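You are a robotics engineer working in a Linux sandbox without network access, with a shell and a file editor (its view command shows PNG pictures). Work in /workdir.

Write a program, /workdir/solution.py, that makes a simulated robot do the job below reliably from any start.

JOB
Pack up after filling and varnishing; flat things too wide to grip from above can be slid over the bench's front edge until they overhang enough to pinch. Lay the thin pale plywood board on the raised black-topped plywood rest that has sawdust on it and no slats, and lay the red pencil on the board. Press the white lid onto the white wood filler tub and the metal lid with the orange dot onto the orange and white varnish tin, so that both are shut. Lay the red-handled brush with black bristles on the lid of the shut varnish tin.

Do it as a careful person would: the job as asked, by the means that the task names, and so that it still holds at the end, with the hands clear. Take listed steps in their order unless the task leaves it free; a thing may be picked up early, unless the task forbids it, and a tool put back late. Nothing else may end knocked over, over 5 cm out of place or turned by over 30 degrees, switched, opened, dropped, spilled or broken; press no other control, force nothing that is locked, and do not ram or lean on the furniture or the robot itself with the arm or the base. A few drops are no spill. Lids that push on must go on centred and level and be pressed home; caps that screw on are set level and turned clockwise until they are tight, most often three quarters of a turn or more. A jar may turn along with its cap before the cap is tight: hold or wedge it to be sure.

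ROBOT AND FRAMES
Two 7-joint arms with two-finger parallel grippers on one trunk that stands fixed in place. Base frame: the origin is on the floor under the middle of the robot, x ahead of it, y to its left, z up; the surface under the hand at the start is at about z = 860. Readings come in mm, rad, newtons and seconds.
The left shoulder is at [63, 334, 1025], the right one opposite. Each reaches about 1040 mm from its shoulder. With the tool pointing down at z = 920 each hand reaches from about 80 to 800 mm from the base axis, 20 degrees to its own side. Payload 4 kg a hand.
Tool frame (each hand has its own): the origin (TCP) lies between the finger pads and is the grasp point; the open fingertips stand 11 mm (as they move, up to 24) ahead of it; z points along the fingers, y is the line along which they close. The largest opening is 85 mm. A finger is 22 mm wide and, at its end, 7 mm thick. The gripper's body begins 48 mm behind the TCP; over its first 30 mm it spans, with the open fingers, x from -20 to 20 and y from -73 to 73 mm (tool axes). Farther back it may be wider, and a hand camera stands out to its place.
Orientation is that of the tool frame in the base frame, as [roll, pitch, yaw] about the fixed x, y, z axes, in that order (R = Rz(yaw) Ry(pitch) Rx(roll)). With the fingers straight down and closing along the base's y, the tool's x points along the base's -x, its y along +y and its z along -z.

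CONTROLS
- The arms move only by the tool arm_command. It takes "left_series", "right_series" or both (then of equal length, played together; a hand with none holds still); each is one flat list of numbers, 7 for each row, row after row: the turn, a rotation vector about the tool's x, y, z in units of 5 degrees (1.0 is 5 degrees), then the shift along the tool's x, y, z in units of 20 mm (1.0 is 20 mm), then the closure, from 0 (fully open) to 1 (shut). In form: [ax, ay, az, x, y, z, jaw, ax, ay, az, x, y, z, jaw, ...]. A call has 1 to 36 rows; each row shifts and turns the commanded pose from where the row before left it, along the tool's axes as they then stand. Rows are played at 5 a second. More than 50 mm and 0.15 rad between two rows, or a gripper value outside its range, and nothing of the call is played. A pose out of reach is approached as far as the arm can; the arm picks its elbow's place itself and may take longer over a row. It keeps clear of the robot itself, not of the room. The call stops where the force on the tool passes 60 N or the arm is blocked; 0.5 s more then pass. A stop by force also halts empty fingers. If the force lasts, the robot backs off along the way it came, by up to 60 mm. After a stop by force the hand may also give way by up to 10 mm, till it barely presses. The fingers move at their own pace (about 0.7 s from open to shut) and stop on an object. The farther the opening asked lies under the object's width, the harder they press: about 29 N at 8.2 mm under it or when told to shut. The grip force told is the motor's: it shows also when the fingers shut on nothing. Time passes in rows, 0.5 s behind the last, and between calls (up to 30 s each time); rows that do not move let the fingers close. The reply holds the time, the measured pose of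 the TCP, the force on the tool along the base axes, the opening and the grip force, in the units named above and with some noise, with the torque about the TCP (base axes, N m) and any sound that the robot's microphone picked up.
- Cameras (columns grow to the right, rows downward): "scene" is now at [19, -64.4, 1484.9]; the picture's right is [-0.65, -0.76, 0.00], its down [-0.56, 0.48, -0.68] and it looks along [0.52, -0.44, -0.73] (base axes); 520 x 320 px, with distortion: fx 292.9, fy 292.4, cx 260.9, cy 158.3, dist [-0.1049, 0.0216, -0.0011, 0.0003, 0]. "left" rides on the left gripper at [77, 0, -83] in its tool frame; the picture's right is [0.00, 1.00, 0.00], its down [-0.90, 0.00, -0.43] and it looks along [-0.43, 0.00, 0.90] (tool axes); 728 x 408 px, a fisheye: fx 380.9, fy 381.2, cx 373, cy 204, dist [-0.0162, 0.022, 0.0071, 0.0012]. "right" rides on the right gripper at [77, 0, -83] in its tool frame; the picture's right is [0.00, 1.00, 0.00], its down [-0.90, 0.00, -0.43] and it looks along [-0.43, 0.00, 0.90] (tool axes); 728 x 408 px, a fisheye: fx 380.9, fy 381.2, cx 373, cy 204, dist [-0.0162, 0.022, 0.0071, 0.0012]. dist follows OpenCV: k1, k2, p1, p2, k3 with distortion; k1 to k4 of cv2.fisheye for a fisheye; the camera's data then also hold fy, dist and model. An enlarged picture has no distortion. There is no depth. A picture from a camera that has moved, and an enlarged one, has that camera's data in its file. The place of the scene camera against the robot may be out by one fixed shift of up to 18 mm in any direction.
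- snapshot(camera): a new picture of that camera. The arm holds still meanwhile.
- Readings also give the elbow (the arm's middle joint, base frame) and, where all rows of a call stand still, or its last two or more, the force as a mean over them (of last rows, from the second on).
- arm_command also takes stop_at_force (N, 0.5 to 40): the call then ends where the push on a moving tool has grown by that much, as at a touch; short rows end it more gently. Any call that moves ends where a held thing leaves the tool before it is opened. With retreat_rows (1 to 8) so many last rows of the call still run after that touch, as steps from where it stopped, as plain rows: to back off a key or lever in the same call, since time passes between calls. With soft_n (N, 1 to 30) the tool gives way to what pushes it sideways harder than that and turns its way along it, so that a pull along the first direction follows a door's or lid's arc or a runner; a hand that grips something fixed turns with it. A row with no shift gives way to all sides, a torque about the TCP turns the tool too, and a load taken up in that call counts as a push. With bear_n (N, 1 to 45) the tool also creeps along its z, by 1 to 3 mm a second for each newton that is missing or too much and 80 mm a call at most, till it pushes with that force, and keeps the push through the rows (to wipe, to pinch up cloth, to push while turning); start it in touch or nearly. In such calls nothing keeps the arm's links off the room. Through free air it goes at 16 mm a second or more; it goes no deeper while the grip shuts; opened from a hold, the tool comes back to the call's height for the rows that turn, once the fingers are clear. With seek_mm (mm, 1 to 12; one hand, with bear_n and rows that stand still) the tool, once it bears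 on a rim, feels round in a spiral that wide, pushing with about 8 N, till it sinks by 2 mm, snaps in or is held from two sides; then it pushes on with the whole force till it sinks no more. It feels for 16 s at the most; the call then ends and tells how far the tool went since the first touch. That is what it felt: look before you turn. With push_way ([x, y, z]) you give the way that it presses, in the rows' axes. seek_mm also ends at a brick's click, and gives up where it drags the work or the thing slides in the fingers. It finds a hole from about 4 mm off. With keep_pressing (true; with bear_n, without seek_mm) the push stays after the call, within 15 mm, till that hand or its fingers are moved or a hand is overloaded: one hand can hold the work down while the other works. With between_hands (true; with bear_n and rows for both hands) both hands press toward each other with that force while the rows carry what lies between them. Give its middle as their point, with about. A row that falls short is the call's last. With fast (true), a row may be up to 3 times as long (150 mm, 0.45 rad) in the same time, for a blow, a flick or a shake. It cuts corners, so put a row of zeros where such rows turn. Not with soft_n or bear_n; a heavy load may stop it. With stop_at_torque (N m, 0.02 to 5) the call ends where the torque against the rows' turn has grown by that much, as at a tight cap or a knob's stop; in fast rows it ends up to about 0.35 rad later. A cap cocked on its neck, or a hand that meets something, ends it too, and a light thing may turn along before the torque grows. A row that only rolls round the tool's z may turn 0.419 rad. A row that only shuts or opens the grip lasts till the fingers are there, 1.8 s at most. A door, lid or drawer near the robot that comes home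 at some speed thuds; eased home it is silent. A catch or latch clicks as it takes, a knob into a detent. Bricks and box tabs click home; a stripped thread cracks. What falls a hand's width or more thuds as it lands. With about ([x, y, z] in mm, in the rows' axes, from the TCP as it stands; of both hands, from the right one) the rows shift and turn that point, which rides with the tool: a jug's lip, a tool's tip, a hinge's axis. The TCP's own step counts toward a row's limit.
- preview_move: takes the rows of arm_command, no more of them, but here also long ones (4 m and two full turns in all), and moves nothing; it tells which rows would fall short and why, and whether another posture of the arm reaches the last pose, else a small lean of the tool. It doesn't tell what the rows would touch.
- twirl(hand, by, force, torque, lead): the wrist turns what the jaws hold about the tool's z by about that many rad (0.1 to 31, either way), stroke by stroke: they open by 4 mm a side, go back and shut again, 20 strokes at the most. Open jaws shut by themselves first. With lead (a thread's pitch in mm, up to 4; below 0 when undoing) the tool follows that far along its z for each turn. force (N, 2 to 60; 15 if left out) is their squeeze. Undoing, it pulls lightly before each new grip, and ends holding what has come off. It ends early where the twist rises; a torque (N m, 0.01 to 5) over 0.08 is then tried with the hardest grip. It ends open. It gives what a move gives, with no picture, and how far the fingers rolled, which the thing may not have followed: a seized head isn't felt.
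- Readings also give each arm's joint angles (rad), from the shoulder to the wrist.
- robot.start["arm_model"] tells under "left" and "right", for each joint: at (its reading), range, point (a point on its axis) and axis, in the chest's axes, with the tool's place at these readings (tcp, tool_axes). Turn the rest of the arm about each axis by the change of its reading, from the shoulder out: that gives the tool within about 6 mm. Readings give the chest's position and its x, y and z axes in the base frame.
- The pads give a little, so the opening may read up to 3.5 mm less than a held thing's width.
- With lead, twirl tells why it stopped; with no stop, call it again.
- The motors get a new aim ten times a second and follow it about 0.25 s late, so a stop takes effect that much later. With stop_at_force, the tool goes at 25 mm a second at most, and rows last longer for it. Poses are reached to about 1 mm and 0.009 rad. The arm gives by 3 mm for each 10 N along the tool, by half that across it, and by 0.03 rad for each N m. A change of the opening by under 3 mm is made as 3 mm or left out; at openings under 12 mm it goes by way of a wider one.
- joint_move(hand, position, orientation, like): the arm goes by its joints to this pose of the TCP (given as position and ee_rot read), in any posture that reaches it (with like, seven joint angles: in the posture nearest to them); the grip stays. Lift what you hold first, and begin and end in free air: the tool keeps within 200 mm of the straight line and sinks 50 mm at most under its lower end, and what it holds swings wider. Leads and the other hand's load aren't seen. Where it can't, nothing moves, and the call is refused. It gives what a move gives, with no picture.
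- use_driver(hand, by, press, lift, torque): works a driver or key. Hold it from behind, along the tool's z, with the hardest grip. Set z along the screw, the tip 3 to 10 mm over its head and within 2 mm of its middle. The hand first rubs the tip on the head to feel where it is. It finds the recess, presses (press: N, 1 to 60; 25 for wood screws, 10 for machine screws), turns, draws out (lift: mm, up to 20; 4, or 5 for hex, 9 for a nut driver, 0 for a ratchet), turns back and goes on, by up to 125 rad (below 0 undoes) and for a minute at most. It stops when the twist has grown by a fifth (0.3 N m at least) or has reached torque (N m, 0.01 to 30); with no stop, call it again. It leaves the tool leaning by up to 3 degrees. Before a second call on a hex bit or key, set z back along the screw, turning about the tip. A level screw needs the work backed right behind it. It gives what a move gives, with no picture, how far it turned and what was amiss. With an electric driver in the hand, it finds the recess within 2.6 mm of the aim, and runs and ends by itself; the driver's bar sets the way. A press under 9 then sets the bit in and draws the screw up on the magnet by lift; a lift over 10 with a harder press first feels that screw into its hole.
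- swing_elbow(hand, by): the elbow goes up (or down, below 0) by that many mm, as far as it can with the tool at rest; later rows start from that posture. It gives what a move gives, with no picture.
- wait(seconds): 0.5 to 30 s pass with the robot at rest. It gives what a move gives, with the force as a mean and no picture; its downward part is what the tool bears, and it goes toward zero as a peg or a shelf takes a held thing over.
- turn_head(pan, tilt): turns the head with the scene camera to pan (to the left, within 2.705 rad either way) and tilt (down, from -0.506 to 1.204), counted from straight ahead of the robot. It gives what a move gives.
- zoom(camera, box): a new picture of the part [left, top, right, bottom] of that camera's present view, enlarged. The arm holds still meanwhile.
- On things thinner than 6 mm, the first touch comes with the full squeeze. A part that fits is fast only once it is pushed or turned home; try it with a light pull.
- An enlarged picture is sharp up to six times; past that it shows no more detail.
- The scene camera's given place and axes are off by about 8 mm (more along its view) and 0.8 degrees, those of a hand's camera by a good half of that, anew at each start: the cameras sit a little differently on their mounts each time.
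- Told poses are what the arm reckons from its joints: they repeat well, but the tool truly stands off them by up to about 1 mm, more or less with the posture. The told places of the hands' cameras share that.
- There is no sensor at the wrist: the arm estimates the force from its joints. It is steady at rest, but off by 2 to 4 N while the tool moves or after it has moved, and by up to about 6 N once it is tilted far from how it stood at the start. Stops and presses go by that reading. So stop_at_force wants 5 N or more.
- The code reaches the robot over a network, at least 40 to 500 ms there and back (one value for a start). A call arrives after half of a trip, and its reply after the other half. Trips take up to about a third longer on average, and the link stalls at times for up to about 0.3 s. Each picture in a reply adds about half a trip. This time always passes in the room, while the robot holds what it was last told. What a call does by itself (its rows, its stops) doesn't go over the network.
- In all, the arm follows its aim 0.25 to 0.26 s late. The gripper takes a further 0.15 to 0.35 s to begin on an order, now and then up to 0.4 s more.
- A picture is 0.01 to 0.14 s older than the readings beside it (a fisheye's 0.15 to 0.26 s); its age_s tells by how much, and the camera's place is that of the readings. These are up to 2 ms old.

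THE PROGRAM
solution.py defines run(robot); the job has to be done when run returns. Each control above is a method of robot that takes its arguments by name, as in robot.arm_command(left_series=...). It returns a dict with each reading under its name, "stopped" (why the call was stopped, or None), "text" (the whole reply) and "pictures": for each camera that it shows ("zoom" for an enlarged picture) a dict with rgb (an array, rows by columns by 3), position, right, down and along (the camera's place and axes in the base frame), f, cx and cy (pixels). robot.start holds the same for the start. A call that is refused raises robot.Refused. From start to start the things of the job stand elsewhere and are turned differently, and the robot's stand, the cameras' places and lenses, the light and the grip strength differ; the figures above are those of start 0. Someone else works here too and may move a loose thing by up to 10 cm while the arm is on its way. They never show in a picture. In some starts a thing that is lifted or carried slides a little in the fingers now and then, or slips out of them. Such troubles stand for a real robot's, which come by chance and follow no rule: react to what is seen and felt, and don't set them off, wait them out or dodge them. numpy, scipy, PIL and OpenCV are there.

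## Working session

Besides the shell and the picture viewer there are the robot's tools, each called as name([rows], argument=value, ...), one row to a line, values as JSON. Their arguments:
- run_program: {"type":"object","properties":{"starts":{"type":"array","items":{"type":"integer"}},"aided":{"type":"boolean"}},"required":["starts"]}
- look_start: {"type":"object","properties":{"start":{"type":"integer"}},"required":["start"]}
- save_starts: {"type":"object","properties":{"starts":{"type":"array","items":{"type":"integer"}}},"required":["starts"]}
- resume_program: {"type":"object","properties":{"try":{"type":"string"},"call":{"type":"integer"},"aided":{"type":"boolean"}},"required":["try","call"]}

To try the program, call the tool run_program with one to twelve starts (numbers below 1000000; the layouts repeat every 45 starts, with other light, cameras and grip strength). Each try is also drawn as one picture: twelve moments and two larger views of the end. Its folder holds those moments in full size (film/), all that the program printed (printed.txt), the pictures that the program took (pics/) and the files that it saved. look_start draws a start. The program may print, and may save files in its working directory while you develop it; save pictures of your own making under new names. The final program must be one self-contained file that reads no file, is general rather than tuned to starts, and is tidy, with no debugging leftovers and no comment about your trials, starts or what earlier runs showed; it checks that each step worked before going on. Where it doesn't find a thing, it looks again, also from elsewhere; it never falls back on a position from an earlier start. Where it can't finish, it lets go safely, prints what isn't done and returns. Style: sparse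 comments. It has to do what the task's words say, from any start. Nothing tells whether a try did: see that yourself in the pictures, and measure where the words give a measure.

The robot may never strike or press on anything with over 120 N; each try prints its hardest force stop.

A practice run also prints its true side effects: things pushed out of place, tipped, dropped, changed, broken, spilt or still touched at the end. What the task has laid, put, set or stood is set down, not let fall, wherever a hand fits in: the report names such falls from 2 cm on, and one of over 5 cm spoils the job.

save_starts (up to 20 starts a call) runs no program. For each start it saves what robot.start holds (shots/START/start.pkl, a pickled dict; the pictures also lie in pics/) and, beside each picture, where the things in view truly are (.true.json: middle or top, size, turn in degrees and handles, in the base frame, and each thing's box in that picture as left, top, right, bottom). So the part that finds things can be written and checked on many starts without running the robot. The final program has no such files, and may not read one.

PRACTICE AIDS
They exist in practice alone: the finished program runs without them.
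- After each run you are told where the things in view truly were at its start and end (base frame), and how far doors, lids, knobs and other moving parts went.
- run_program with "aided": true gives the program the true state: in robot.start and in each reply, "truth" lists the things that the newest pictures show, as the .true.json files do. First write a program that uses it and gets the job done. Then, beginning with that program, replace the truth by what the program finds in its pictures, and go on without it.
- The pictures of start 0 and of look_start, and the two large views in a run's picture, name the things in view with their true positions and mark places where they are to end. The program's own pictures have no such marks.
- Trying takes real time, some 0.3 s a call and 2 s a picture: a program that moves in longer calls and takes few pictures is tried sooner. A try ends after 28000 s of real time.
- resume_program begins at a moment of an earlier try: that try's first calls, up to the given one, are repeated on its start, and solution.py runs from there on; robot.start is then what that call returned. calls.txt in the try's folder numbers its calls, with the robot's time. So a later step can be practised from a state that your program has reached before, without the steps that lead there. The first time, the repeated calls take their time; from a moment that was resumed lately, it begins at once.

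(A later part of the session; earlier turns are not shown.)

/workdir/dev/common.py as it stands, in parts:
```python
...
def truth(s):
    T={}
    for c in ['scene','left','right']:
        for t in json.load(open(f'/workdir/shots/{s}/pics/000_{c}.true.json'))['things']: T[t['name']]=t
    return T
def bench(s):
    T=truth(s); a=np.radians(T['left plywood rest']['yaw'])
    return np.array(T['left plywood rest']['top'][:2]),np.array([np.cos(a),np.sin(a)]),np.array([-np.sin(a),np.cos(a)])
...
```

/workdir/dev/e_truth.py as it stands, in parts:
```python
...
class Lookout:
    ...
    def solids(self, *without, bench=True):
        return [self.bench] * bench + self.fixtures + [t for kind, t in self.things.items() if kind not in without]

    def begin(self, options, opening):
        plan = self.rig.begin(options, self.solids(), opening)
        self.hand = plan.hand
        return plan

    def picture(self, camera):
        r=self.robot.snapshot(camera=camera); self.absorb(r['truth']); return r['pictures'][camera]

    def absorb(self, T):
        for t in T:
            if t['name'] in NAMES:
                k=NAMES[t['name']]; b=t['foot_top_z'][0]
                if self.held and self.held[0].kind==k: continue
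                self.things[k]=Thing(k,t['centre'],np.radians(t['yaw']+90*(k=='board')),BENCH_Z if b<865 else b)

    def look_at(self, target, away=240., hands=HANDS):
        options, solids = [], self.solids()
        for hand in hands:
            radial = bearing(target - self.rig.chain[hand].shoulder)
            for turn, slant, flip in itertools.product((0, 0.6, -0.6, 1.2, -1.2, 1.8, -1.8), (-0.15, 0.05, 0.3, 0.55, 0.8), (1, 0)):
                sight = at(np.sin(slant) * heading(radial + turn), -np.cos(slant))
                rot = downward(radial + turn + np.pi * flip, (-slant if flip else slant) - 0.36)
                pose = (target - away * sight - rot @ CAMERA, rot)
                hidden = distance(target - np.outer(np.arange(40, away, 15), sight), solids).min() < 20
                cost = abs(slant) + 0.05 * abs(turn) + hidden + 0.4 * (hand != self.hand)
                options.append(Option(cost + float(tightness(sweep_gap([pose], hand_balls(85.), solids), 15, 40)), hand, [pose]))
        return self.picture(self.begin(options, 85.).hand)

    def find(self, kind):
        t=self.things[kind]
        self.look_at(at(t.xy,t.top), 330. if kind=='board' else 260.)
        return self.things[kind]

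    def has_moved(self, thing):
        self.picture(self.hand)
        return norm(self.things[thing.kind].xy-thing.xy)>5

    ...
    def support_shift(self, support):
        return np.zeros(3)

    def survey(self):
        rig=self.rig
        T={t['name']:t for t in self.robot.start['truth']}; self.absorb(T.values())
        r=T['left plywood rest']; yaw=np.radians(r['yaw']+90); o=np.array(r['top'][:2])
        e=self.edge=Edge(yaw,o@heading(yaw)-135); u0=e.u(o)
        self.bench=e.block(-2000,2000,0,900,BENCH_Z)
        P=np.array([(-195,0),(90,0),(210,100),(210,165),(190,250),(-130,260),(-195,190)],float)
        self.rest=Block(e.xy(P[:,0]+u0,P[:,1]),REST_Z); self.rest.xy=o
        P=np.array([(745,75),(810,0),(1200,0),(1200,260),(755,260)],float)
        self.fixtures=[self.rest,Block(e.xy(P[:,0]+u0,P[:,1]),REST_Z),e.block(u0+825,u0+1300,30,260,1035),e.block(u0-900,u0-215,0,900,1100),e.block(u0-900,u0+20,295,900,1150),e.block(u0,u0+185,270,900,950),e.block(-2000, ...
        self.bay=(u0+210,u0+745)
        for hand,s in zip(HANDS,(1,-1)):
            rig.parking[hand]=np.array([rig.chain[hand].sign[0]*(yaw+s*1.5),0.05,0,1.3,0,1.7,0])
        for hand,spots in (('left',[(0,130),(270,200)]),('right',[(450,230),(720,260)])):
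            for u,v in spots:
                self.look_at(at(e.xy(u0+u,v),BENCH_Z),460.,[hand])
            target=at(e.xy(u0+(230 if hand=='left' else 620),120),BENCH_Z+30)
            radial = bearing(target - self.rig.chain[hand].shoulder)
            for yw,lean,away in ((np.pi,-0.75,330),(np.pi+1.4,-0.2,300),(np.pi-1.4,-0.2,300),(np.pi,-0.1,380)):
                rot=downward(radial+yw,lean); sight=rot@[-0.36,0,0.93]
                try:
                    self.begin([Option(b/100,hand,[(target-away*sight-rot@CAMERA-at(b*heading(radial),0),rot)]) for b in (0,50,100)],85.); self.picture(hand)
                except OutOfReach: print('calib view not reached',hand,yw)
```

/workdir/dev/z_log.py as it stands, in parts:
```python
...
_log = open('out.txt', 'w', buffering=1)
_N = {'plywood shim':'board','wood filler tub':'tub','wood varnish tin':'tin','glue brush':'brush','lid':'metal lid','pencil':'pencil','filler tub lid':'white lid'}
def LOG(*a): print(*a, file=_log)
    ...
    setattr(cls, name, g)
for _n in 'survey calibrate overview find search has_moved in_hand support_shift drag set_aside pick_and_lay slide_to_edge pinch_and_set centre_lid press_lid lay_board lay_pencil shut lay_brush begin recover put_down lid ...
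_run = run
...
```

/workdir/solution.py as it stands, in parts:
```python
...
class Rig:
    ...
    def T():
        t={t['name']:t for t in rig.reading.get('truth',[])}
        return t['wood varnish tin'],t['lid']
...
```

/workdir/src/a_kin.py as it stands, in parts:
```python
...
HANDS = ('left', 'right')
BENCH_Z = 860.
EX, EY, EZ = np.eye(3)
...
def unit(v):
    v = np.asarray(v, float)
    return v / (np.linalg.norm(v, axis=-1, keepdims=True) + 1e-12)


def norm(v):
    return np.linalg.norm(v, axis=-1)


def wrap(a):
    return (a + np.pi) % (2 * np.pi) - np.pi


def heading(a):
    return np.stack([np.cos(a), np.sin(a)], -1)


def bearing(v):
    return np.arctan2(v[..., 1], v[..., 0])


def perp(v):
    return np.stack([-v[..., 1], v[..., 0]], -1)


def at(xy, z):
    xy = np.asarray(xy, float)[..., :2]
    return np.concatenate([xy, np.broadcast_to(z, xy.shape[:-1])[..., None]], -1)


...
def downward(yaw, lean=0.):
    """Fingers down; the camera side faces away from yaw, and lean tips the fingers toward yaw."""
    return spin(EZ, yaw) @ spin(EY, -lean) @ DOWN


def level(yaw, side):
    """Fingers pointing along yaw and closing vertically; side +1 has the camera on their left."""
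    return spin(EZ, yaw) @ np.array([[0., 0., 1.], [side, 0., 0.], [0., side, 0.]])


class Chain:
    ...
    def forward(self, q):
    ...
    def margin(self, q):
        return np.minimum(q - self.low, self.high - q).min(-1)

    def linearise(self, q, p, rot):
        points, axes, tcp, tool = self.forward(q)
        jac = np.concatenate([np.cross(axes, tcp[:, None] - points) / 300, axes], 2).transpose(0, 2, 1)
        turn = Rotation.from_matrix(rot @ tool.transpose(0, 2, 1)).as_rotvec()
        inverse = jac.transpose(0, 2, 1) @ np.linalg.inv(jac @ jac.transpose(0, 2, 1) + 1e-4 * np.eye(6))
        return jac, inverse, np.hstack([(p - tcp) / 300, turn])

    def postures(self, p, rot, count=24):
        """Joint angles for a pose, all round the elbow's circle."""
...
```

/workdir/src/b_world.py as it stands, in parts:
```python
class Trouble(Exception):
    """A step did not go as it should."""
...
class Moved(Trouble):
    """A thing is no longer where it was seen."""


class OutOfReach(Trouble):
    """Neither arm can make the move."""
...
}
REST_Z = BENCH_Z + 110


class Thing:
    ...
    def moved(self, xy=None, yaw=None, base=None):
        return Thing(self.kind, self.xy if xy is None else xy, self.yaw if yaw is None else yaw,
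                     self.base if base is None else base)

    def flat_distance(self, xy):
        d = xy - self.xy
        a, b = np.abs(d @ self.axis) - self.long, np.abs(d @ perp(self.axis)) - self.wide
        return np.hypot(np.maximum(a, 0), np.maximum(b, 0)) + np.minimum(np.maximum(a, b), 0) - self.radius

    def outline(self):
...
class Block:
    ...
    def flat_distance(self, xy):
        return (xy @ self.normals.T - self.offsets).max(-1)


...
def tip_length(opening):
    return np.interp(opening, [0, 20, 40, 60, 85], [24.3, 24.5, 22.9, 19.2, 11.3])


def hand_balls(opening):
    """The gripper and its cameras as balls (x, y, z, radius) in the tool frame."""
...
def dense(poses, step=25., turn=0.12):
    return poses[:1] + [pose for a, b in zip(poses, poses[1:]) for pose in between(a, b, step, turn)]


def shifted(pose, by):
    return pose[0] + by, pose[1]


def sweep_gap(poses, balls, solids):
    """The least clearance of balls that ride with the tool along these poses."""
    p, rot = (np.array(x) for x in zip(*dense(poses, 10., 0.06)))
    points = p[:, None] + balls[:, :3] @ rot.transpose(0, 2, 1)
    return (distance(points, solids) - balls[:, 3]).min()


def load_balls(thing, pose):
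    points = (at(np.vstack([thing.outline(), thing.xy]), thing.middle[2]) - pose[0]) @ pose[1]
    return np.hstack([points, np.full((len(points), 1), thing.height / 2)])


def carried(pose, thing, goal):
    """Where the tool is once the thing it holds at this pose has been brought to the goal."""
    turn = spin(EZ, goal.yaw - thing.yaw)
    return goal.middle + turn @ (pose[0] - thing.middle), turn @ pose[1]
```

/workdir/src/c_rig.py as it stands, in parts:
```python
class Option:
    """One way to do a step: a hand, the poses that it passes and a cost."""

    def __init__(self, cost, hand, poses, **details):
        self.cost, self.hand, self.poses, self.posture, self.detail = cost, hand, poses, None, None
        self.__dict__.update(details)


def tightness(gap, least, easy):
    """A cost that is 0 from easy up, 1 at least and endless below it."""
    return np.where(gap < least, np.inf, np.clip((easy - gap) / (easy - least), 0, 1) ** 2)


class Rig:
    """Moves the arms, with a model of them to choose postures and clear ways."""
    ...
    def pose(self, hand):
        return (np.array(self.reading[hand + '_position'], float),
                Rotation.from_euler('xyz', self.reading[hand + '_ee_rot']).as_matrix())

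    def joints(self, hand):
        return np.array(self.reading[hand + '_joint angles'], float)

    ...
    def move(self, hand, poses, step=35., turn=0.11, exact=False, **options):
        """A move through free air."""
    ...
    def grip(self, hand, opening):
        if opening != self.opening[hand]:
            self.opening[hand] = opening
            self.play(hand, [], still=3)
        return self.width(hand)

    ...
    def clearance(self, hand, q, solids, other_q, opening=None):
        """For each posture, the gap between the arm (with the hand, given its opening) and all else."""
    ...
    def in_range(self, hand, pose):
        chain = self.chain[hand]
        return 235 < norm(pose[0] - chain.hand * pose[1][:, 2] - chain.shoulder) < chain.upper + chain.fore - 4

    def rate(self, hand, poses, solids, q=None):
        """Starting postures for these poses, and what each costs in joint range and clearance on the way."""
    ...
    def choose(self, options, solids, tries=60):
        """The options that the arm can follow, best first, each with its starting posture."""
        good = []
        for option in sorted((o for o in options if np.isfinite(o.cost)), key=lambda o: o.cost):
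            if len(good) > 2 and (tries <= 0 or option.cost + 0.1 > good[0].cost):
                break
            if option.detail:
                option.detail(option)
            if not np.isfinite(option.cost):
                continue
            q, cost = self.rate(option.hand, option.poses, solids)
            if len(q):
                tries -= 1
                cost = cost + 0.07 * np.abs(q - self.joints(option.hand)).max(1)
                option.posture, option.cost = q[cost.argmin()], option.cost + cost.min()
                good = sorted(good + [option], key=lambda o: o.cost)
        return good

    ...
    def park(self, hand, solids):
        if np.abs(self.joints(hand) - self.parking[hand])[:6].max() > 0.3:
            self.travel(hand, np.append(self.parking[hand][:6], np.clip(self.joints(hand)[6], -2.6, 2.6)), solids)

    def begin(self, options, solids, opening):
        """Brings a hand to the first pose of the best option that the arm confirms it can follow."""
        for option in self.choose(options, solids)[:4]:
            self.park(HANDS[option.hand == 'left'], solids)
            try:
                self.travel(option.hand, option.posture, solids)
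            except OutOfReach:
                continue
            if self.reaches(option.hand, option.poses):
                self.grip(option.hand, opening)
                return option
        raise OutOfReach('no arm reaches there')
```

```bash
cd /workdir && cat > src/f_job.py <<'E'


# How far the middle stays behind the bench's edge for the pinch, and how deep the fingers take the thing.
PINCH = {'board': (83., 28.), 'white lid': (14., 14.), 'metal lid': (17., 15.)}
# Where along a slim thing the fingers may take it, how wide it is there, and the cost of that hold.
HOLDS = {'pencil': ((0, 8, 0.), (20, 8, 0.2), (-20, 8, 0.2), (45, 8, 0.5), (-45, 8, 0.5)),
         'brush': ((27, 39, 0.), (-34, 18, 0.2), (-60, 23, 0.4))}


def lowest_tip(rot, opening):
    """From the TCP to the middle of the fingertips' lowest edge."""
    side = 0. if abs(rot[2, 0]) < 0.05 else -11. * np.sign(rot[2, 0])
    return rot @ [side, 0., tip_length(opening)]


def stances(shoulder, xy, leans):
    """Ways to put the fingertips on a place from above: the lean, the turn from the arm's line, the tool's axes."""
    radial = bearing(xy - shoulder[:2])
    for turn in np.radians(np.arange(-150, 181, 30)):
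        yield 0., abs(turn), downward(radial + np.pi + turn)
    for turn, lean in itertools.product(np.radians([0, 25, -25, 50, -50]), leans):
        yield lean, abs(turn), downward(radial + np.pi + turn, -lean)


def hand_cost(poses, opening, solids, least=4., easy=25.):
    return float(tightness(sweep_gap(poses, hand_balls(opening), solids), least, easy))


def lies_on(thing, support, within):
    return abs(thing.base - support.top) < 20 and norm(thing.xy - support.xy) < within


class Job(Lookout):
    """The steps of the job; each looks at how things stand, does what is missing and checks the outcome."""

    def __init__(self, robot):
        super().__init__(robot)
        self.carrying, self.snapped = None, set()

    def give_up(self, retreat, trouble):
        self.rig.move(self.hand, [retreat], 15.)
        raise trouble

    def in_the_way(self, way):
        """What a thing would meet when it is slid through these places."""
        points = np.vstack([a.outline() + (b.outline() - a.outline()) * t
                            for a, b in zip(way, way[1:]) for t in np.linspace(0.1, 1, 10)])
        near = [s for s in self.solids(way[0].kind, bench=False) if s.top > way[0].base + 1 and s.base < way[0].top]
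        return [s for s in near if s.flat_distance(points).min() < min(7, s.flat_distance(way[0].outline()).min() - 3)]

    def drags(self, way):
        thing = way[0]
        opening = {'board': 50., 'brush': 13., 'pencil': 0.5}.get(thing.kind, 30.)
        others = [s for s in self.solids(thing.kind) if s.top > thing.top]
        offsets = {'brush': [0 * thing.axis, -55 * thing.axis]}.get(thing.kind, [(thing.long == 0) * 10 * self.edge.inward])
        for hand, offset in itertools.product(HANDS, offsets):
            for lean, turn, rot in stances(self.rig.chain[hand].shoulder, thing.xy + offset, (0.45, 0.7, 0.95)):
                on = (at(thing.xy + offset, thing.top) - lowest_tip(rot, opening), rot)
                slide = [carried(on, thing, place) for place in way]
                poses = [shifted(on, 70 * EZ)] + slide + [shifted(slide[-1], 70 * EZ)]
                if all(self.rig.in_range(hand, pose) for pose in poses):
                    cost = 0.8 * lean + 0.02 * turn + norm(offset) / 100 + hand_cost(poses, opening, others)
                    yield Option(cost + 0.2 * (hand != self.hand), hand, poses, opening)

    def drag(self, way):
        """Presses the fingertips on a thing and slides it through these places."""
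        thing, plan = way[0], self.begin(self.drags(way))
        rig, hand, hover, on = self.rig, plan.hand, *plan.poses[:2]
        rig.move(hand, [shifted(on, 16 * EZ)], 20.)
        if self.has_moved(thing):
            self.give_up(hover, Moved(thing.kind))
        if not rig.touch(hand, -26 * EZ) or not -6 < rig.pose(hand)[0][2] - on[0][2] < 12:
            self.give_up(hover, Trouble(f'the fingers did not come down on the {thing.kind}'))
        if self.has_moved(thing):
            self.give_up(hover, Moved(thing.kind))
        slide = [rig.aim[hand]] * 3 + [(at(p, rig.aim[hand][0][2]), rot) for p, rot in plan.poses[2:-1]]
        # Both the arm and the thing lag a little behind the aim.
        last = slide[-1][0] - slide[-2][0]
        slide[-1] = shifted(slide[-1], unit(last) * (3.5 + min(0.06 * norm(last), 3.5)))
        stopped = rig.play(hand, slide, 6., 0.05, bear_n=9., push_way=(-EZ @ on[1]).tolist())
        self.things[thing.kind] = way[-1]
        rig.move(hand, [shifted(rig.aim[hand], 70 * EZ)], 20.)
        if stopped:
            raise Trouble(stopped)

    def free_places(self, thing, keep_clear=()):
        """Places on the bench with room round them, and their costs."""
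        u, v = np.meshgrid(np.arange(self.bay[0] + 100, self.bay[1] - 80, 25.), np.arange(80, 300, 25.))
        others = self.solids(thing.kind, bench=False) + list(keep_clear)
        places = []
        for xy in self.edge.xy(u.ravel(), v.ravel()):
            for turn in np.radians([0, 45, -45, 90, -90]) if thing.long else [0]:
                place = thing.moved(xy, thing.yaw + turn, BENCH_Z)
                rim = place.outline()
                room = min([s.flat_distance(rim).min() - 45 * (s.top > BENCH_Z + 30) for s in others] + [self.edge.v(rim).min()])
                if room > 18:
                    places.append((norm(xy - thing.xy) / 400 + 0.15 * abs(turn) - min(room, 50) / 100, place))
        places.sort(key=lambda entry: entry[0])
        spread = []
        for cost, place in places:
            if len(spread) < 12 and all(norm(place.xy - p.xy) > 70 or abs(place.yaw - p.yaw) > 1 for _, p in spread):
                spread.append((cost, place))
        return spread

    def relocate(self, thing, places):
        """Lifts, or else slides, a thing to one of these places on the bench."""
        if thing.kind in HOLDS:
            try:
                return self.pick_and_lay(thing, places)
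            except OutOfReach:
                pass
        for _, place in places:
            along = thing.moved(thing.xy + thing.axis * ((place.xy - thing.xy) @ thing.axis))
            for way in ([thing, place], [thing, along, place]):
                if not self.in_the_way(way) and self.rig.choose(self.drags(way), self.solids()):
                    return self.drag(way)
        raise OutOfReach(f'there is no way to move the {thing.kind}')

    def grasps(self, thing, goals):
        others = [s for s in self.solids(thing.kind) if s.top > thing.base + 1]
        for (along, width, cost), flip, lean in itertools.product(HOLDS[thing.kind], (0, np.pi), (0, -0.3, 0.3, -0.55, 0.55, -0.8)):
            rot, opening = downward(thing.yaw + flip, lean), width + 21.
            take = (at(thing.xy + along * thing.axis, thing.base + 1.5) - lowest_tip(rot, opening), rot)
            hover = shifted(take, 75 * unit(EZ - rot[:, 2]))
            cost += 0.5 * abs(lean) + hand_cost([hover, take], opening, others, 3., 20.)
            for hand in HANDS:
                for extra, goal in goals if np.isfinite(cost) and self.rig.in_range(hand, take) else ():
                    lay = carried(take, thing, goal)
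                    if self.rig.in_range(hand, lay):
                        yield Option(cost + extra + 0.1 * (hand != self.hand), hand, [hover, take, lay], opening,
                                     thing=thing, goal=goal, width=width, detail=self.detail_grasp)

    def detail_grasp(self, option):
        hover, take, lay = option.poses
        others = [s for s in self.solids(option.thing.kind) if s.top > option.thing.base + 1]
        tall = [s for s in others if s.top > option.goal.base + 1]
        load = np.vstack([load_balls(option.thing, take), hand_balls(option.width)])
        for height in (max(take[0][2], lay[0][2]) + 35, take[0][2] - option.thing.base + REST_Z + 55):
            way = [(at(take[0], height), take[1]), (at(lay[0], height), lay[1])]
            if sweep_gap(way, load, others) > 18:
                option.poses = [hover, take] + way + [lay, shifted(lay, 60 * EZ)]
                option.cost += hand_cost(option.poses[-2:], option.opening, tall)
                return
        option.cost = np.inf

    def close_on(self, plan, least, most):
        if not least < self.rig.grip(plan.hand, 0.) < most:
            self.rig.grip(plan.hand, plan.opening)
            self.give_up(plan.poses[0], Trouble(f'the {plan.thing.kind} is not between the fingers'))
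        self.carrying = plan

    def set_down(self, lay):
        """Lowers the held thing until it lies; one that hangs askew is levelled by a little more push."""
        rig, hand = self.rig, self.hand
        for _ in range(3):
            if not rig.touch(hand, lay[0] - 8 * EZ - rig.aim[hand][0]):
                raise Trouble('there is nothing under the held thing')
            if rig.pose(hand)[0][2] < lay[0][2] + 6:
                return
        if rig.pose(hand)[0][2] > lay[0][2] + 18:
            raise Trouble('the held thing is caught on something')

    def pick_and_lay(self, thing, goals, support=None):
        """Takes a slim thing from above and lays it at one of the goals, given with their costs."""
        plan = self.begin(self.grasps(thing, goals))
        rig, hand = self.rig, plan.hand
        hover, take, lifted, over, lay, _ = plan.poses
        rig.move(hand, [shifted(take, 0.3 * (hover[0] - take[0]))], 20., exact=True)
        if self.has_moved(thing):
            self.give_up(hover, Moved(thing.kind))
        if rig.play(hand, [shifted(take, 3 * EZ)], 4., stop_at_force=7.):
            self.give_up(hover, Trouble(f'the fingers did not get round the {thing.kind}'))
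        rig.touch(hand, -7 * EZ)
        rig.move(hand, [(rig.pose(hand)[0] + (tip_length(plan.width) - tip_length(plan.opening) + 1) * EZ, take[1])])
        if self.has_moved(thing):
            self.give_up(hover, Moved(thing.kind))
        self.close_on(plan, plan.width - 6, plan.width + 5)
        rig.move(hand, [shifted(take, 15 * EZ)], 5.)
        rig.move(hand, [lifted, over], 25., 0.08)
        by = self.support_shift(support)
        rig.move(hand, [shifted(over, by)], 15., exact=True)
        self.set_down(shifted(lay, by))
        rig.grip(hand, rig.width(hand) + 16)
        self.carrying, self.things[thing.kind] = None, plan.goal.moved(plan.goal.xy + by[:2])
        rig.move(hand, [shifted(rig.aim[hand], 60 * EZ)], 12.)

    def bring(self, thing, goals_for, support):
        """Lays a slim thing on the support, by way of a handier place on the bench if it has to be."""
        try:
            self.pick_and_lay(thing, goals_for(thing), support)
        except OutOfReach:
            onward = [(cost, place, self.rig.choose(self.grasps(place, goals_for(place)), self.solids(thing.kind), 0))
                      for cost, place in self.free_places(thing)]
            self.relocate(thing, [(cost + plans[0].cost, place) for cost, place, plans in onward if plans])
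            thing = self.find(thing.kind)
            self.pick_and_lay(thing, goals_for(thing), support)

    def pinch_pose(self, thing, turn, side):
        inward = self.edge.yaw
        if thing.kind == 'board':
            toward = thing.axis * np.sign(thing.axis @ self.edge.inward)
            tip = thing.xy - (thing.long - PINCH['board'][1]) * toward - 25 * np.sin(turn) * perp(toward)
        else:
            tip = thing.xy - (thing.radius - PINCH[thing.kind][1]) * heading(inward + 0.4 * turn)
        rot = level(inward + turn, side)
        return at(tip, thing.middle[2]) - tip_length(0) * rot[:, 2], rot

    def settings(self, thing, take, support):
        """Places on the support from which the lower finger stays clear of it, with their costs."""
        finger = np.array([[x, 0, tip_length(0) - z] for x in np.linspace(-11, 11, 7) for z in (0, 15, 30)])
        for turn in np.radians(np.arange(-90, 91, 15)):
            goal = thing.moved(support.xy, thing.yaw + turn, support.top)
            p, rot = carried(take, thing, goal)
            points = (p + finger @ rot.T)[:, :2]
            out = unit(points[9] - goal.xy)
            backs = np.arange(0, 130, 0.5)
            clear = support.flat_distance(points + backs[:, None, None] * out).min(1) > (14 if thing.kind == 'board' else 5)
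            if clear.any():
                back = backs[clear.argmax()]
                yield 0.1 * abs(turn) + back / 400, goal.moved(goal.xy + back * out)

    def transfers(self, thing, support, extra=0., **details):
        """Options to pinch an overhanging thing and set it on the support."""
        others, body = self.solids(thing.kind, bench=False), hand_balls(36.)
        for turn, side in itertools.product(np.radians(np.arange(-60, 61, 10)), (1, -1)):
            take = self.pinch_pose(thing, turn, side)
            front = [shifted(take, -45 * take[1][:, 2]), take]
            base = (extra + 0.35 * turn ** 2 + 0.3 * hand_cost(front, 10., [self.bench], 2., 8.) + hand_cost(front, 36., others)
                    + float(tightness(sweep_gap(front, body[body[:, 2] < -70], [thing, self.bench]), 5, 20)))
            for hand in HANDS if np.isfinite(base) else ():
                ease = self.rig.rate(hand, [take], others + [self.bench])[1]
                for cost, goal in self.settings(thing, take, support) if len(ease) else ():
                    if self.rig.in_range(hand, carried(take, thing, goal)):
                        yield Option(base + cost + ease.min(), hand, front, 36., thing=thing, goal=goal, support=support,
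                                     refund=ease.min(), detail=self.detail_transfer, **details)

    def detail_transfer(self, option):
        thing, (front, take) = option.thing, option.poses
        lay, others = carried(take, thing, option.goal), self.solids(thing.kind, bench=False)
        beside = [s for s in others if s is not option.support]
        away = self.edge.right * np.sign(self.edge.u(thing.xy) - self.edge.u(option.support.xy))
        asides = [a * away - b * self.edge.inward for a, b in ((30, 0), (45, 0), (30, 60), (45, 100))]
        best = np.inf
        for k, (aside, height) in enumerate(itertools.product(asides if thing.kind == 'board' else [np.zeros(2)], (65., 100., 135.))):
            inside = at(aside + (thing.kind != 'board') * 60 * self.edge.inward, 100.)
            poses = [front, take, shifted(take, 22 * EZ), shifted(take, at(aside, 25.)), shifted(take, inside),
                     (at(take[0] + inside, lay[0][2] + height), take[1]), shifted(lay, height * EZ), shifted(lay, 20 * EZ),
                     lay, shifted(lay, -40 * lay[1][:, 2]), shifted(lay, 60 * EZ - 45 * lay[1][:, 2])]
            cost = (0.05 * k + hand_cost(poses[4:7], 8., others + [self.bench], 8.) + hand_cost(poses[6:], 40., beside, 5.)
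                    + float(tightness(sweep_gap(poses[3:8], load_balls(thing, take), others), 5, 12)))
            if cost < best:
                best, option.poses = cost, poses
            if best < 0.05 * (k + 1):
                break
        option.cost += best - option.refund

    def slide_to_edge(self, thing, support):
        """Brings a flat thing to where it overhangs and an arm can pinch it, or first clears its way."""
        edge, options = self.edge, []
        u, v = edge.u(thing.xy), edge.v(thing.xy)
        straight = thing.yaw - wrap(2 * (thing.yaw - edge.yaw)) / 2 if thing.long else thing.yaw
        for shift in (0, 15, 45, -45, 90, -90, 140, -140):
            end = thing.moved(edge.xy(u + shift, PINCH[thing.kind][0]), straight)
            ways = [[thing, end]] + [[thing, end.moved(edge.xy(*via)), end] for via in ((u + shift, v), (u, PINCH[thing.kind][0] + 25))]
            blocked, way = min(((self.in_the_way(way), way) for way in ways), key=lambda entry: len(entry[0]))
            if all(isinstance(s, Thing) and s.top < BENCH_Z + 30 for s in blocked):
                options += self.transfers(end, support, abs(shift) / 200 + 1.5 * len(blocked), way=way, blocked=blocked)
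        plans = self.rig.choose(options, self.solids(thing.kind))
        if not plans:
            raise OutOfReach(f'no arm can take the {thing.kind} from the edge')
        way = plans[0].way
        if plans[0].blocked:
            lane = [a.moved(a.xy + (b.xy - a.xy) * t) for a, b in zip(way, way[1:]) for t in np.linspace(0, 1, 5)]
            blocker = self.find(plans[0].blocked[0].kind)
            self.relocate(blocker, self.free_places(blocker, lane))
        else:
            self.drag(way)

    def reach_overhang(self, thing, support):
        """Slides a flat thing until it overhangs enough, and brings a hand in front of it."""
        for _ in range(7):
            askew = abs(wrap(2 * (thing.yaw - self.edge.yaw))) / 2 if thing.long else 0
            if self.edge.v(thing.xy) < PINCH[thing.kind][0] + (8 if thing.long else 4) and askew < 0.2:
                try:
                    return self.begin(self.transfers(thing, support))
                except OutOfReach:
                    thing = self.find(thing.kind)
            self.slide_to_edge(thing, support)
            thing = self.find(thing.kind)
        raise Trouble(f'the {thing.kind} does not come to the edge')

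    def pinch_and_set(self, thing, support):
        plan = self.reach_overhang(thing, support)
        rig, hand = self.rig, plan.hand
        rig.move(hand, plan.poses[:1], exact=True)
        if rig.play(hand, plan.poses[1:2], 5., stop_at_force=8.):
            self.give_up(plan.poses[0], Trouble(f'the fingers did not get round the {thing.kind}'))
        self.close_on(plan, max(0.8, thing.height - 4), thing.height + 3)
        rig.move(hand, plan.poses[2:7], 25., 0.08)
        by = self.support_shift(support)
        over, near, lay, back, away = (shifted(pose, by) for pose in plan.poses[6:])
        rig.move(hand, [over], 20., exact=True)
        rig.touch(hand, lay[0] + (-1 if thing.long else 0.5) * EZ - rig.aim[hand][0], 6.)
        if rig.pose(hand)[0][2] > lay[0][2] + 12:
            raise Trouble(f'the {thing.kind} is caught on something')
        rig.grip(hand, thing.height + 9)
        rig.grip(hand, 44. if thing.kind == 'white lid' else 30.)
        self.carrying, self.things[thing.kind] = None, plan.goal.moved(plan.goal.xy + by[:2])
        rig.move(hand, [back], 8.)
        rig.move(hand, [away])

    def centre_lid(self, lid, pot, overshoot):
        """Pushes the lid over the pot's mouth in the crook of the two fingers, which ends at the pot's wall."""
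        apart, opening = norm(pot.xy - lid.xy), lid.radius
        nest = np.sqrt(lid.radius ** 2 - (opening / 2) ** 2)
        others, options = self.solids(lid.kind, pot.kind), []
        for turn in np.radians([0, 12, -12, 24, -24] if apart > 5 else np.arange(-180, 180, 20)):
            yaw = bearing(pot.xy - lid.xy) + turn
            ahead = at(heading(yaw), 0.)
            holds = [(0., downward(yaw + np.pi, -np.pi / 2), tip_length(opening), -4.)]
            holds += [(0.2, downward(yaw + flip), 11., tip_length(opening) - 14) for flip in (0, np.pi)]
            for cost, rot, lead, rise in holds:
                home = (at(pot.xy, pot.top + rise) - lead * ahead, rot)
                first, last = shifted(home, -(nest + apart + 16) * ahead), shifted(home, (overshoot - nest) * ahead)
                off = shifted(last, -14 * ahead)
                poses = [shifted(first, 55 * EZ), first, last, off, shifted(off, 55 * EZ)]
                cost += abs(turn) * apart / 20 + hand_cost(poses, opening, others)
                options += [Option(cost + 0.8 * (hand != self.hand), hand, poses, opening) for hand in HANDS]
        plan = self.begin(options)
        rig, hand = self.rig, plan.hand
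        hover, first, last, off, above = plan.poses
        if self.has_moved(lid, 10.):
            raise Moved(lid.kind)
        rig.move(hand, [shifted(first, 30 * EZ)], exact=True)
        if rig.play(hand, [first], 5., stop_at_force=7.) or self.has_moved(lid, 10.):
            self.give_up(hover, Moved(lid.kind))
        rig.play(hand, [last], 2.5, stop_at_force=10.)
        self.things[lid.kind] = lid.moved(pot.xy)
        rig.move(hand, [off], 3.)
        rig.move(hand, [above])

    def press_lid(self, lid, pot):
        """Presses on the lid's middle and tells whether it snapped home."""
        options = []
        for hand in HANDS:
            for lean, turn, rot in stances(self.rig.chain[hand].shoulder, lid.xy, (0.5, 0.9, 1.25)):
                on = (at(lid.xy, pot.top) - lowest_tip(rot, 20.), rot)
                poses = [shifted(on, 60 * EZ), shifted(on, -8 * EZ)]
                cost = 0.3 * np.sin(2 * lean) + 0.02 * turn + hand_cost(poses, 20., self.solids(lid.kind, pot.kind))
                options.append(Option(cost + 0.8 * (hand != self.hand), hand, poses, 20.))
        plan = self.begin(options)
        rig, hand, hover = self.rig, plan.hand, plan.poses[0]
        rig.move(hand, [shifted(hover, -40 * EZ)], exact=True)
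        if self.has_moved(lid, 8.):
            self.give_up(hover, Moved(lid.kind))
        if rig.touch(hand, -26 * EZ):
            rig.play(hand, [shifted(rig.aim[hand], -14 * EZ)], 0.4, stop_at_force=30.)
        rig.move(hand, [hover], 15.)
        return 'snap' in rig.heard or 'click' in rig.heard

    def lay_board(self):
        board = self.find('board')
        if board.base < REST_Z - 20:
            self.pinch_and_set(board, self.rest)
            board = self.find('board')
        if lies_on(board, self.rest, 250) and not lies_on(board, self.rest, 15):
            self.drag([board, board.moved(self.rest.xy)])
            board = self.find('board')
        if not lies_on(board, self.rest, 15):
            raise Trouble('the board is not in the middle of the rest')

    def lay_pencil(self):
        def goals_for(pencil):
            board = self.things['board']
            first = wrap(2 * (board.yaw - pencil.yaw)) / 2
            turns = [(abs(skew), first + half + skew) for half in (0, np.pi, -np.pi) for skew in (0, 0.25, -0.25, 0.5, -0.5)]
            return [(0.6 * skew + 0.05 * abs(turn), pencil.moved(board.xy, pencil.yaw + turn, board.top))
                    for skew, turn in turns if abs(turn) < 3]

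        def is_laid():
            pencil, board = self.find('pencil'), self.things['board']
            return lies_on(pencil, board, 60) and board.flat_distance(pencil.outline()).max() < 0

        if not is_laid():
            self.bring(self.things['pencil'], goals_for, self.things['board'])
            if not is_laid():
                raise Trouble('the pencil is not on the board')

    def shut(self, kind):
        name = LID_OF[kind]
        pot, lid = self.find(kind), self.find(name)
        if not lies_on(lid, self.things[kind], pot.radius + 10):
            self.snapped.discard(kind)
            self.pinch_and_set(lid, self.things[kind])
        self.rig.heard = ''
        for overshoot in (3.5, 6.):
            if kind in self.snapped:
                return
            self.centre_lid(self.things[name], self.things[kind], overshoot)
            if self.press_lid(self.things[name], self.things[kind]):
                self.snapped.add(kind)
            if not lies_on(self.find(name), self.things[kind], 6 if kind in self.snapped else pot.radius):
                self.snapped.discard(kind)
                break
        if kind not in self.snapped:
            raise Trouble(f'the {name} did not snap home')

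    def lay_brush(self):
        def goals_for(brush):
            lid = self.things['metal lid']
            return [(0.05 * abs(turn), brush.moved(lid.xy - 6 * heading(brush.yaw + turn), brush.yaw + turn, lid.top))
                    for turn in np.radians(np.arange(-170, 171, 20))]

        if not lies_on(self.find('brush'), self.things['metal lid'], 25):
            self.bring(self.things['brush'], goals_for, self.things['metal lid'])
            if not lies_on(self.find('brush'), self.things['metal lid'], 25):
                raise Trouble('the brush is not on the lid')

    def let_go(self):
        """Puts back what is still held, the way it came, and draws the hand away."""
        rig, hand, plan, self.carrying = self.rig, self.hand, self.carrying, None
        if plan and rig.width(hand) > 0.8:
            take = plan.poses[1]
            way = dense([shifted(take, 20 * EZ)] + plan.poses[2:-4 if plan.thing.kind in PINCH else -2])
            here = int(np.argmin([norm(p - rig.pose(hand)[0]) for p, _ in way]))
            rig.play(hand, [(at(rig.aim[hand][0], way[here][0][2]), rig.aim[hand][1])] + way[here::-1])
            rig.play(hand, [take], 2., stop_at_force=8.)
            rig.grip(hand, plan.opening)
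            rig.play(hand, plan.poses[:1], 10.)
        elif plan or rig.reading['stopped']:
            rig.grip(hand, max(rig.opening[hand], 20.))

    def attempt(self, step):
        """Tries a step until it has worked; returns what went wrong if it never does."""
        problem = None
        for _ in range(7):
            try:
                if problem:
                    self.refresh()
                step()
                return None
            except Trouble as trouble:
                problem = trouble
                self.let_go()
        return problem

    def clear_hands(self):
        for hand in HANDS:
            self.rig.park(hand, self.solids())


def run(robot):
    job = Job(robot)
    steps = [('lay the board on the rest', job.lay_board),
             ('lay the pencil on the board', job.lay_pencil),
             ('shut the filler tub', lambda: job.shut('tub')),
             ('shut the varnish tin', lambda: job.shut('tin')),
             ('lay the brush on the tin', job.lay_brush)]
    try:
        job.survey()
    except Trouble as problem:
        print(f'Nothing is done: {problem}.')
        return
    for k, (_, step) in enumerate(steps):
        problem = job.attempt(step)
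        if problem:
            print(f'Not done: {", ".join(name for name, _ in steps[k:])} ({problem}).')
            break
    job.attempt(job.clear_hands)
E
python - <<'E'
p='/workdir/src/c_rig.py'; s=open(p).read()
s=s.replace('''    """One way to do a step: a hand, the poses that it passes and a cost."""

    def __init__(self, cost, hand, poses, **details):
        self.cost, self.hand, self.poses, self.posture, self.detail = cost, hand, poses, None, None
''','''    """One way to make a move: its cost, a hand, the poses that it passes and its first opening."""

    def __init__(self, cost, hand, poses, opening, **details):
        self.cost, self.hand, self.poses, self.opening = cost, hand, poses, opening
        self.posture = self.detail = None
''')
s=s.replace("def begin(self, options, solids, opening):","def begin(self, options, solids):").replace("self.grip(option.hand, opening)","self.grip(option.hand, option.opening)")
s=s.replace("if len(good) > 2 and (tries <= 0 or option.cost + 0.1 > good[0].cost):","if good and tries <= 0 or len(good) > 2 and option.cost + 0.1 > good[0].cost:")
open(p,'w').write(s)
p='/workdir/src/b_world.py'; s=open(p).read()
s=s.replace("REST_Z = BENCH_Z + 110\n","LID_OF = {'tub': 'white lid', 'tin': 'metal lid'}\nREST_Z = BENCH_Z + 110\n")
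s=s.replace('''    """A thing is no longer where it was seen."""
''','''    def __init__(self, kind):
        super().__init__(f'the {kind} is no longer where it was seen')
''')
open(p,'w').write(s)
p='/workdir/dev/e_truth.py'; s=open(p).read()
s=s.replace("def begin(self, options, opening):\n        plan = self.rig.begin(options, self.solids(), opening)","def begin(self, options):\n        plan = self.rig.begin(options, self.solids())")
s=s.replace("if self.held and self.held[0].kind==k: continue","if self.carrying and self.carrying.thing.kind==k: continue")
s=s.replace("15, 40)), hand, [pose]))\n        return self.picture(self.begin(options, 85.).hand)","15, 40)), hand, [pose], 85.))\n        return self.picture(self.begin(options).hand)")
s=s.replace("def has_moved(self, thing):","def refresh(self):\n        self.picture('scene')\n\n    def has_moved(self, thing, limit=5.):").replace("thing.xy)>5","thing.xy)>limit")
s=s.replace("""        return np.zeros(3)
""","""        if not isinstance(support,Thing): return np.zeros(3)
        self.picture(self.hand)
        return at(self.things[support.kind].xy-support.xy,0.)
""")
s=s.replace(",rot)]) for b in (0,50,100)],85.)",",rot)],85.) for b in (0,50,100)])")
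s=s.replace("""        for hand,spots in""","""        if not hasattr(self.robot,'snapshot'): return
        for hand in HANDS: rig.park(hand,self.solids())
        self.picture('scene')
        self.robot.zoom(camera='scene',box=[100,0,420,320])
        for hand,spots in""")
s=s.replace("((np.pi,-0.75,330),(np.pi+1.4,-0.2,300),(np.pi-1.4,-0.2,300),(np.pi,-0.1,380))","((np.pi,-0.75,330),(np.pi+1.4,-0.1,300),(np.pi-1.4,-0.1,300))")
open(p,'w').write(s)
E
cat > dev/build_truth.sh <<'E'
cd /workdir; cat src/a_kin.py src/b_world.py src/c_rig.py dev/e_truth.py src/f_job.py dev/z_log.py > solution.py
E
sed -i "s/drag set_aside pick_and_lay/drag relocate let_go refresh pick_and_lay/" dev/z_log.py
cat > dev/fake.py <<'E'
# offline kinematic run of the planner: python dev/fake.py starts...
import sys,pickle,time,os
os.environ['OMP_NUM_THREADS']='1'; os.environ['OPENBLAS_NUM_THREADS']='1'
sys.path.insert(0,'/workdir/dev'); import common
exec(''.join(open('/workdir/'+f).read() for f in ('src/a_kin.py','src/b_world.py','src/c_rig.py','dev/e_truth.py','src/f_job.py')))
np.set_printoptions(precision=1,suppress=True,linewidth=200)
class R:
    Refused=KeyError
def _set(rig,h,q):
    _,_,tcp,tool=rig.chain[h].forward(q); r=rig.reading=dict(rig.reading)
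    r[h+'_joint angles']=q; r[h+'_position']=tcp[0]
    with warnings.catch_warnings():
        warnings.simplefilter('ignore'); r[h+'_ee_rot']=Rotation.from_matrix(tool[0]).as_euler('xyz')
def hop(s,h,q):
    _set(s,h,q); s.aim[h]=s.pose(h); ST['hops']+=1; return True
def play(s,h,poses,step=35.,turn=.11,still=0,**o):
    q=s.joints(h)[None]
    for p,rot in dense([s.aim[h]]+poses):
        for _ in range(2):
            _,inv,e=s.chain[h].linearise(q,p,rot); q=q+(inv@e[...,None])[...,0]
    _set(s,h,q[0]); s.reading[h+'_gripper_width']=s.opening[h]
    if poses: s.aim[h]=poses[-1]
    s.heard='snap'
def touch(s,h,by,force=5.):
    s.play(h,[shifted(s.aim[h],by-unit(by)*min(8,norm(by)/2))]); return True
Rig.hop,Rig.play,Rig.touch,Rig.reaches=hop,play,touch,lambda *a:True
Job.close_on=lambda s,plan,a,b:setattr(s,'carrying',plan)
Lookout.picture=lambda s,c:None
_b=Lookout.begin
def begin(s,options):
    who=sys._getframe(1).f_code.co_name; h0=ST['hops']
    try: p=_b(s,options)
    except OutOfReach: ST['log'].append(who[:5].upper()+'!'); raise
    if who!='look_at' or p.cost>1: ST['log'].append(f"{who[:4]}:{p.hand[0]}{p.cost:.1f}"+(f"/{np.degrees(np.arccos(-p.poses[0][1][2,2])):.0f}" if who[:4] in('pick','pres','drag') else f"/{np.degrees(wrap(bearing(p.poses[0][1][:,2])-s.edge.yaw)):.0f}" if who[:4]=='reac' else '')+(f'w{p.width}' if who[:4]=='pick' else ''))
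    if V: print(ST['log'][-1] if who!='look_at' else 'look '+p.hand,p.posture,ST['hops']-h0)
    return p
Lookout.begin=begin
V=len(sys.argv)==2
for n in map(int,sys.argv[1:]):
    ST={'hops':0,'log':[]}; r=R(); r.start=pickle.load(open(f'/workdir/shots/{n}/start.pkl','rb')); T=common.truth(n)
    if 'filler tub lid' not in T:
        o,u,v=common.bench(n); T['filler tub lid']={'name':'filler tub lid','centre':o+430*u-50*v,'yaw':0,'foot_top_z':[860,870]}
    r.start['truth']=list(T.values()); t=time.process_time()
    run(r); print(n,f"{time.process_time()-t:.0f}s h{ST['hops']}",' '.join(x for x in ST['log'][:30] if V or not (x[:4] in('drag','pres','cent') and float(x[6:9])<0.8)),flush=True)
E
python dev/fake.py 2
```

```text
look right [ 0.8  0.4  0.   1.3  0.3  1.2 -0.9] 5
look right [ 0.8  0.4  0.   1.3  0.3  1.2 -0.9] 1
look right [ 0.8  0.4  0.   1.3  0.3  1.2 -0.9] 1
look right [ 0.8  0.4  0.   1.3  0.3  1.2 -0.9] 1
look right [ 0.8  0.4  0.   1.3  0.3  1.2 -0.9] 1
look right [ 0.8  0.4  0.   1.3  0.3  1.2 -0.9] 1
look right [ 0.8  0.4  0.   1.3  0.3  1.2 -0.9] 1
Not done: lay the board on the rest, lay the pencil on the board, shut the filler tub, shut the varnish tin, lay the brush on the tin (no arm can take the board from the edge).
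2 150s h14 
```

```bash
cd /workdir && cat > /tmp/d.py <<'E'
import sys
n=int(sys.argv[1]); sys.argv=['x']; exec(open('/workdir/dev/fake.py').read())
ST={'hops':0,'log':[]}; r=R(); r.start=pickle.load(open(f'/workdir/shots/{n}/start.pkl','rb')); T=common.truth(n)
o,u,v=common.bench(n); T['filler tub lid']={'name':'filler tub lid','centre':o+430*u-50*v,'yaw':0,'foot_top_z':[860,870]}
r.start['truth']=list(T.values())
j=Job(r); j.survey(); b=j.things['board']; e=j.edge
for shift in (0,45,90):
  end=b.moved(e.xy(e.u(b.xy)+shift,83)); others=j.solids('board',bench=False); body=hand_balls(36.)
  print('shift',shift,[getattr(s,'kind','fix') for s in j.in_the_way([b,end])])
  for turn,side in itertools.product(np.arange(-60,61,10),(1,-1)):
    take=j.pinch_pose(end,np.radians(turn),side); front=[shifted(take,-45*take[1][:,2]),take]
    g=[sweep_gap(front,hand_balls(10.),[j.bench]),sweep_gap(front,body,others),sweep_gap(front, body[body[:, 2] < -70], [end, j.bench])]
    E=[j.rig.rate(h,[take],others+[j.bench])[1] for h in HANDS]; F=[j.rig.rate(h,front,others+[j.bench])[1] for h in HANDS]
    if any(len(x) for x in E): print(turn,side,np.array(g),[(len(x),round(x.min(),1)) if len(x) else 0 for x in E+F])
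E
python /tmp/d.py 2
```

```text
shift 0 []
-30 1 [19.4 70.5 52. ] [0, (14, np.float64(0.3)), 0, (11, np.float64(0.3))]
-30 -1 [ 19.4 106.8  51.4] [0, (14, np.float64(0.3)), 0, (11, np.float64(0.3))]
-20 1 [20.8 98.3 60.1] [(16, np.float64(0.7)), (8, np.float64(0.3)), (16, np.float64(0.7)), (7, np.float64(0.9))]
-20 -1 [ 20.8 118.9  56.1] [(16, np.float64(0.7)), (8, np.float64(0.3)), (16, np.float64(0.7)), (7, np.float64(0.9))]
20 1 [ 20.8 135.5  56.1] [(4, np.float64(0.2)), (18, np.float64(0.4)), 0, (17, np.float64(0.4))]
20 -1 [ 20.8 134.9  60.1] [(4, np.float64(0.2)), (17, np.float64(0.4)), 0, (17, np.float64(0.4))]
30 1 [ 19.4 131.3  51.4] [(14, np.float64(0.4)), 0, (14, np.float64(0.5)), 0]
30 -1 [ 19.4 111.   52. ] [(14, np.float64(0.4)), 0, (14, np.float64(0.5)), 0]
shift 45 ['white lid']
-40 1 [18.  72.8 43.8] [0, (11, np.float64(0.9)), 0, 0]
-40 -1 [ 18.  111.4  43.8] [0, (10, np.float64(0.9)), 0, 0]
-30 1 [19.4 99.3 52. ] [0, (8, np.float64(0.3)), 0, (8, np.float64(0.8))]
-30 -1 [ 19.4 124.5  51.4] [0, (8, np.float64(0.3)), 0, (8, np.float64(0.8))]
-20 1 [ 20.8 120.2  60.1] [(16, np.float64(0.6)), (4, np.float64(0.5)), (18, np.float64(0.6)), 0]
-20 -1 [ 20.8 120.2  56.1] [(16, np.float64(0.6)), (4, np.float64(0.5)), (18, np.float64(0.6)), 0]
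10 1 [ 22.2 106.8  65. ] [(4, np.float64(0.5)), (18, np.float64(0.5)), 0, (19, np.float64(0.5))]
10 -1 [ 22.2 106.8  64.7] [(4, np.float64(0.5)), (18, np.float64(0.5)), 0, (19, np.float64(0.5))]
20 1 [ 20.8 102.6  56.1] [(18, np.float64(0.3)), 0, (16, np.float64(0.3)), 0]
20 -1 [ 20.8 102.6  60.1] [(18, np.float64(0.3)), 0, (16, np.float64(0.3)), 0]
shift 90 ['white lid']
-50 1 [16.6 77.2 20.6] [0, (4, np.float64(1.0)), 0, 0]
-50 -1 [16.6 99.  39.6] [0, (4, np.float64(1.0)), 0, 0]
-40 1 [18.  98.3 43.8] [0, (6, np.float64(0.3)), 0, (4, np.float64(0.8))]
-40 -1 [18.  98.3 43.8] [0, (6, np.float64(0.3)), 0, (4, np.float64(0.8))]
-30 1 [19.4 95.3 52. ] [(15, np.float64(0.3)), (4, np.float64(0.1)), (10, np.float64(0.4)), (4, np.float64(0.4))]
-30 -1 [19.4 95.3 51.4] [(15, np.float64(0.3)), (4, np.float64(0.1)), (10, np.float64(0.5)), (4, np.float64(0.4))]
10 1 [22.2 80.8 65. ] [(19, np.float64(0.3)), (18, np.float64(0.7)), (16, np.float64(0.5)), (18, np.float64(0.7))]
10 -1 [22.2 80.8 64.7] [(19, np.float64(0.3)), (18, np.float64(0.7)), (16, np.float64(0.5)), (18, np.float64(0.7))]
20 1 [20.8 77.5 56.1] [(16, np.float64(0.2)), 0, (14, np.float64(0.2)), 0]
20 -1 [20.8 77.5 60.1] [(16, np.float64(0.2)), 0, (14, np.float64(0.2)), 0]
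```

```bash
cd /workdir && head -6 /tmp/d.py > /tmp/d0.py && cat /tmp/d0.py - > /tmp/d.py <<'E'
end=b.moved(e.xy(e.u(b.xy),83)); sol=j.solids('board'); rig=j.rig
for op in j.transfers(end,j.rest):
    t=np.degrees(bearing(op.poses[1][1][:,2])); g=np.degrees(op.goal.yaw-end.yaw)
    if op.poses[1][1][2,1]<0 or not (op.hand=='left' and t>25 or op.hand=='right' and 15<t): continue
    op.detail(op)
    if not np.isfinite(op.cost): print(op.hand,round(t),round(g),'detail inf'); continue
    ch=rig.chain[op.hand]; q=ch.postures(*op.poses[0]); ok=np.ones(len(q),bool); out=[]
    for k,(a,c) in enumerate(zip(op.poses,op.poses[1:])):
        for p,rot in dense([a,c]):
            for _ in range(2):
                _,inv,er=ch.linearise(q,p,rot); q=q+(inv@er[...,None])[...,0]
            m=ch.margin(q); cl=rig.clearance(op.hand,q,sol,rig.parking[HANDS[op.hand=='left']])
            new=ok&(m>0.04)&(cl>12)
            if ok.any() and not new.any():
                i=np.where(ok,cl,-99).argmax(); out=['dies seg',k,'m',round(m[i],2),'cl',round(cl[i]),q[i],'wrist',p-ch.hand*rot[:,2]]
            ok=new
    print(op.hand,round(t),round(g),[int(rig.in_range(op.hand,p)) for p in op.poses[5:]],ok.sum(),*out)
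E
python /tmp/d.py 2
```

```text
right 20 -15 [0, 1, 1, 1, 1, 1] 0 dies seg 2 m 0.02 cl 71 [-0.5 -1.7 -2.2  2.5 -1.2 -0.4  0.6] wrist [ -12.7 -140.7  889.5]
right 20 0 [0, 1, 1, 1, 1, 1] 0 dies seg 2 m 0.02 cl 71 [-0.5 -1.7 -2.2  2.5 -1.2 -0.4  0.6] wrist [ -12.7 -140.7  889.5]
right 20 15 [0, 1, 1, 1, 1, 1] 0 dies seg 2 m 0.02 cl 71 [-0.5 -1.7 -2.2  2.5 -1.2 -0.4  0.6] wrist [ -12.7 -140.7  889.5]
right 20 30 [0, 1, 1, 1, 0, 0] 0 dies seg 2 m 0.02 cl 71 [-0.5 -1.7 -2.2  2.5 -1.2 -0.4  0.6] wrist [ -12.7 -140.7  889.5]
right 20 60 [0, 1, 1, 1, 1, 1] 0 dies seg 2 m 0.02 cl 71 [-0.5 -1.7 -2.2  2.5 -1.2 -0.4  0.6] wrist [ -12.7 -140.7  889.5]
right 20 75 [0, 1, 1, 1, 1, 1] 0 dies seg 2 m 0.02 cl 71 [-0.5 -1.7 -2.2  2.5 -1.2 -0.4  0.6] wrist [ -12.7 -140.7  889.5]
right 20 90 [0, 1, 1, 1, 1, 1] 0 dies seg 2 m 0.02 cl 71 [-0.5 -1.7 -2.2  2.5 -1.2 -0.4  0.6] wrist [ -12.7 -140.7  889.5]
left 30 -90 detail inf
left 30 -75 detail inf
left 30 0 [1, 1, 1, 1, 1, 1] 0 dies seg 5 m 0.1 cl 7 [-0.8 -1.4 -1.7  1.7  0.2  1.2  3. ] wrist [  12.6 -148.7 1039.5]
left 30 15 [1, 1, 1, 1, 1, 1] 0 dies seg 5 m 0.1 cl 4 [-0.8 -1.4 -1.7  1.7  0.2  1.2  3. ] wrist [  26.7 -145.  1039.5]
left 30 30 [1, 1, 1, 1, 1, 1] 0 dies seg 5 m 0.08 cl 6 [-0.9 -1.4 -1.7  1.6  0.2  1.3  3. ] wrist [  56.2 -173.9 1039.5]
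left 30 45 [1, 1, 1, 1, 1, 1] 0 dies seg 5 m 0.07 cl 8 [-0.9 -1.4 -1.7  1.5  0.2  1.4  3. ] wrist [  39.3 -204.5 1039.5]
left 30 60 [1, 1, 1, 1, 1, 1] 0 dies seg 5 m 0.06 cl -3 [-1.  -1.4 -1.7  1.5  0.2  1.4  3. ] wrist [  42.6 -215.4 1039.5]
```

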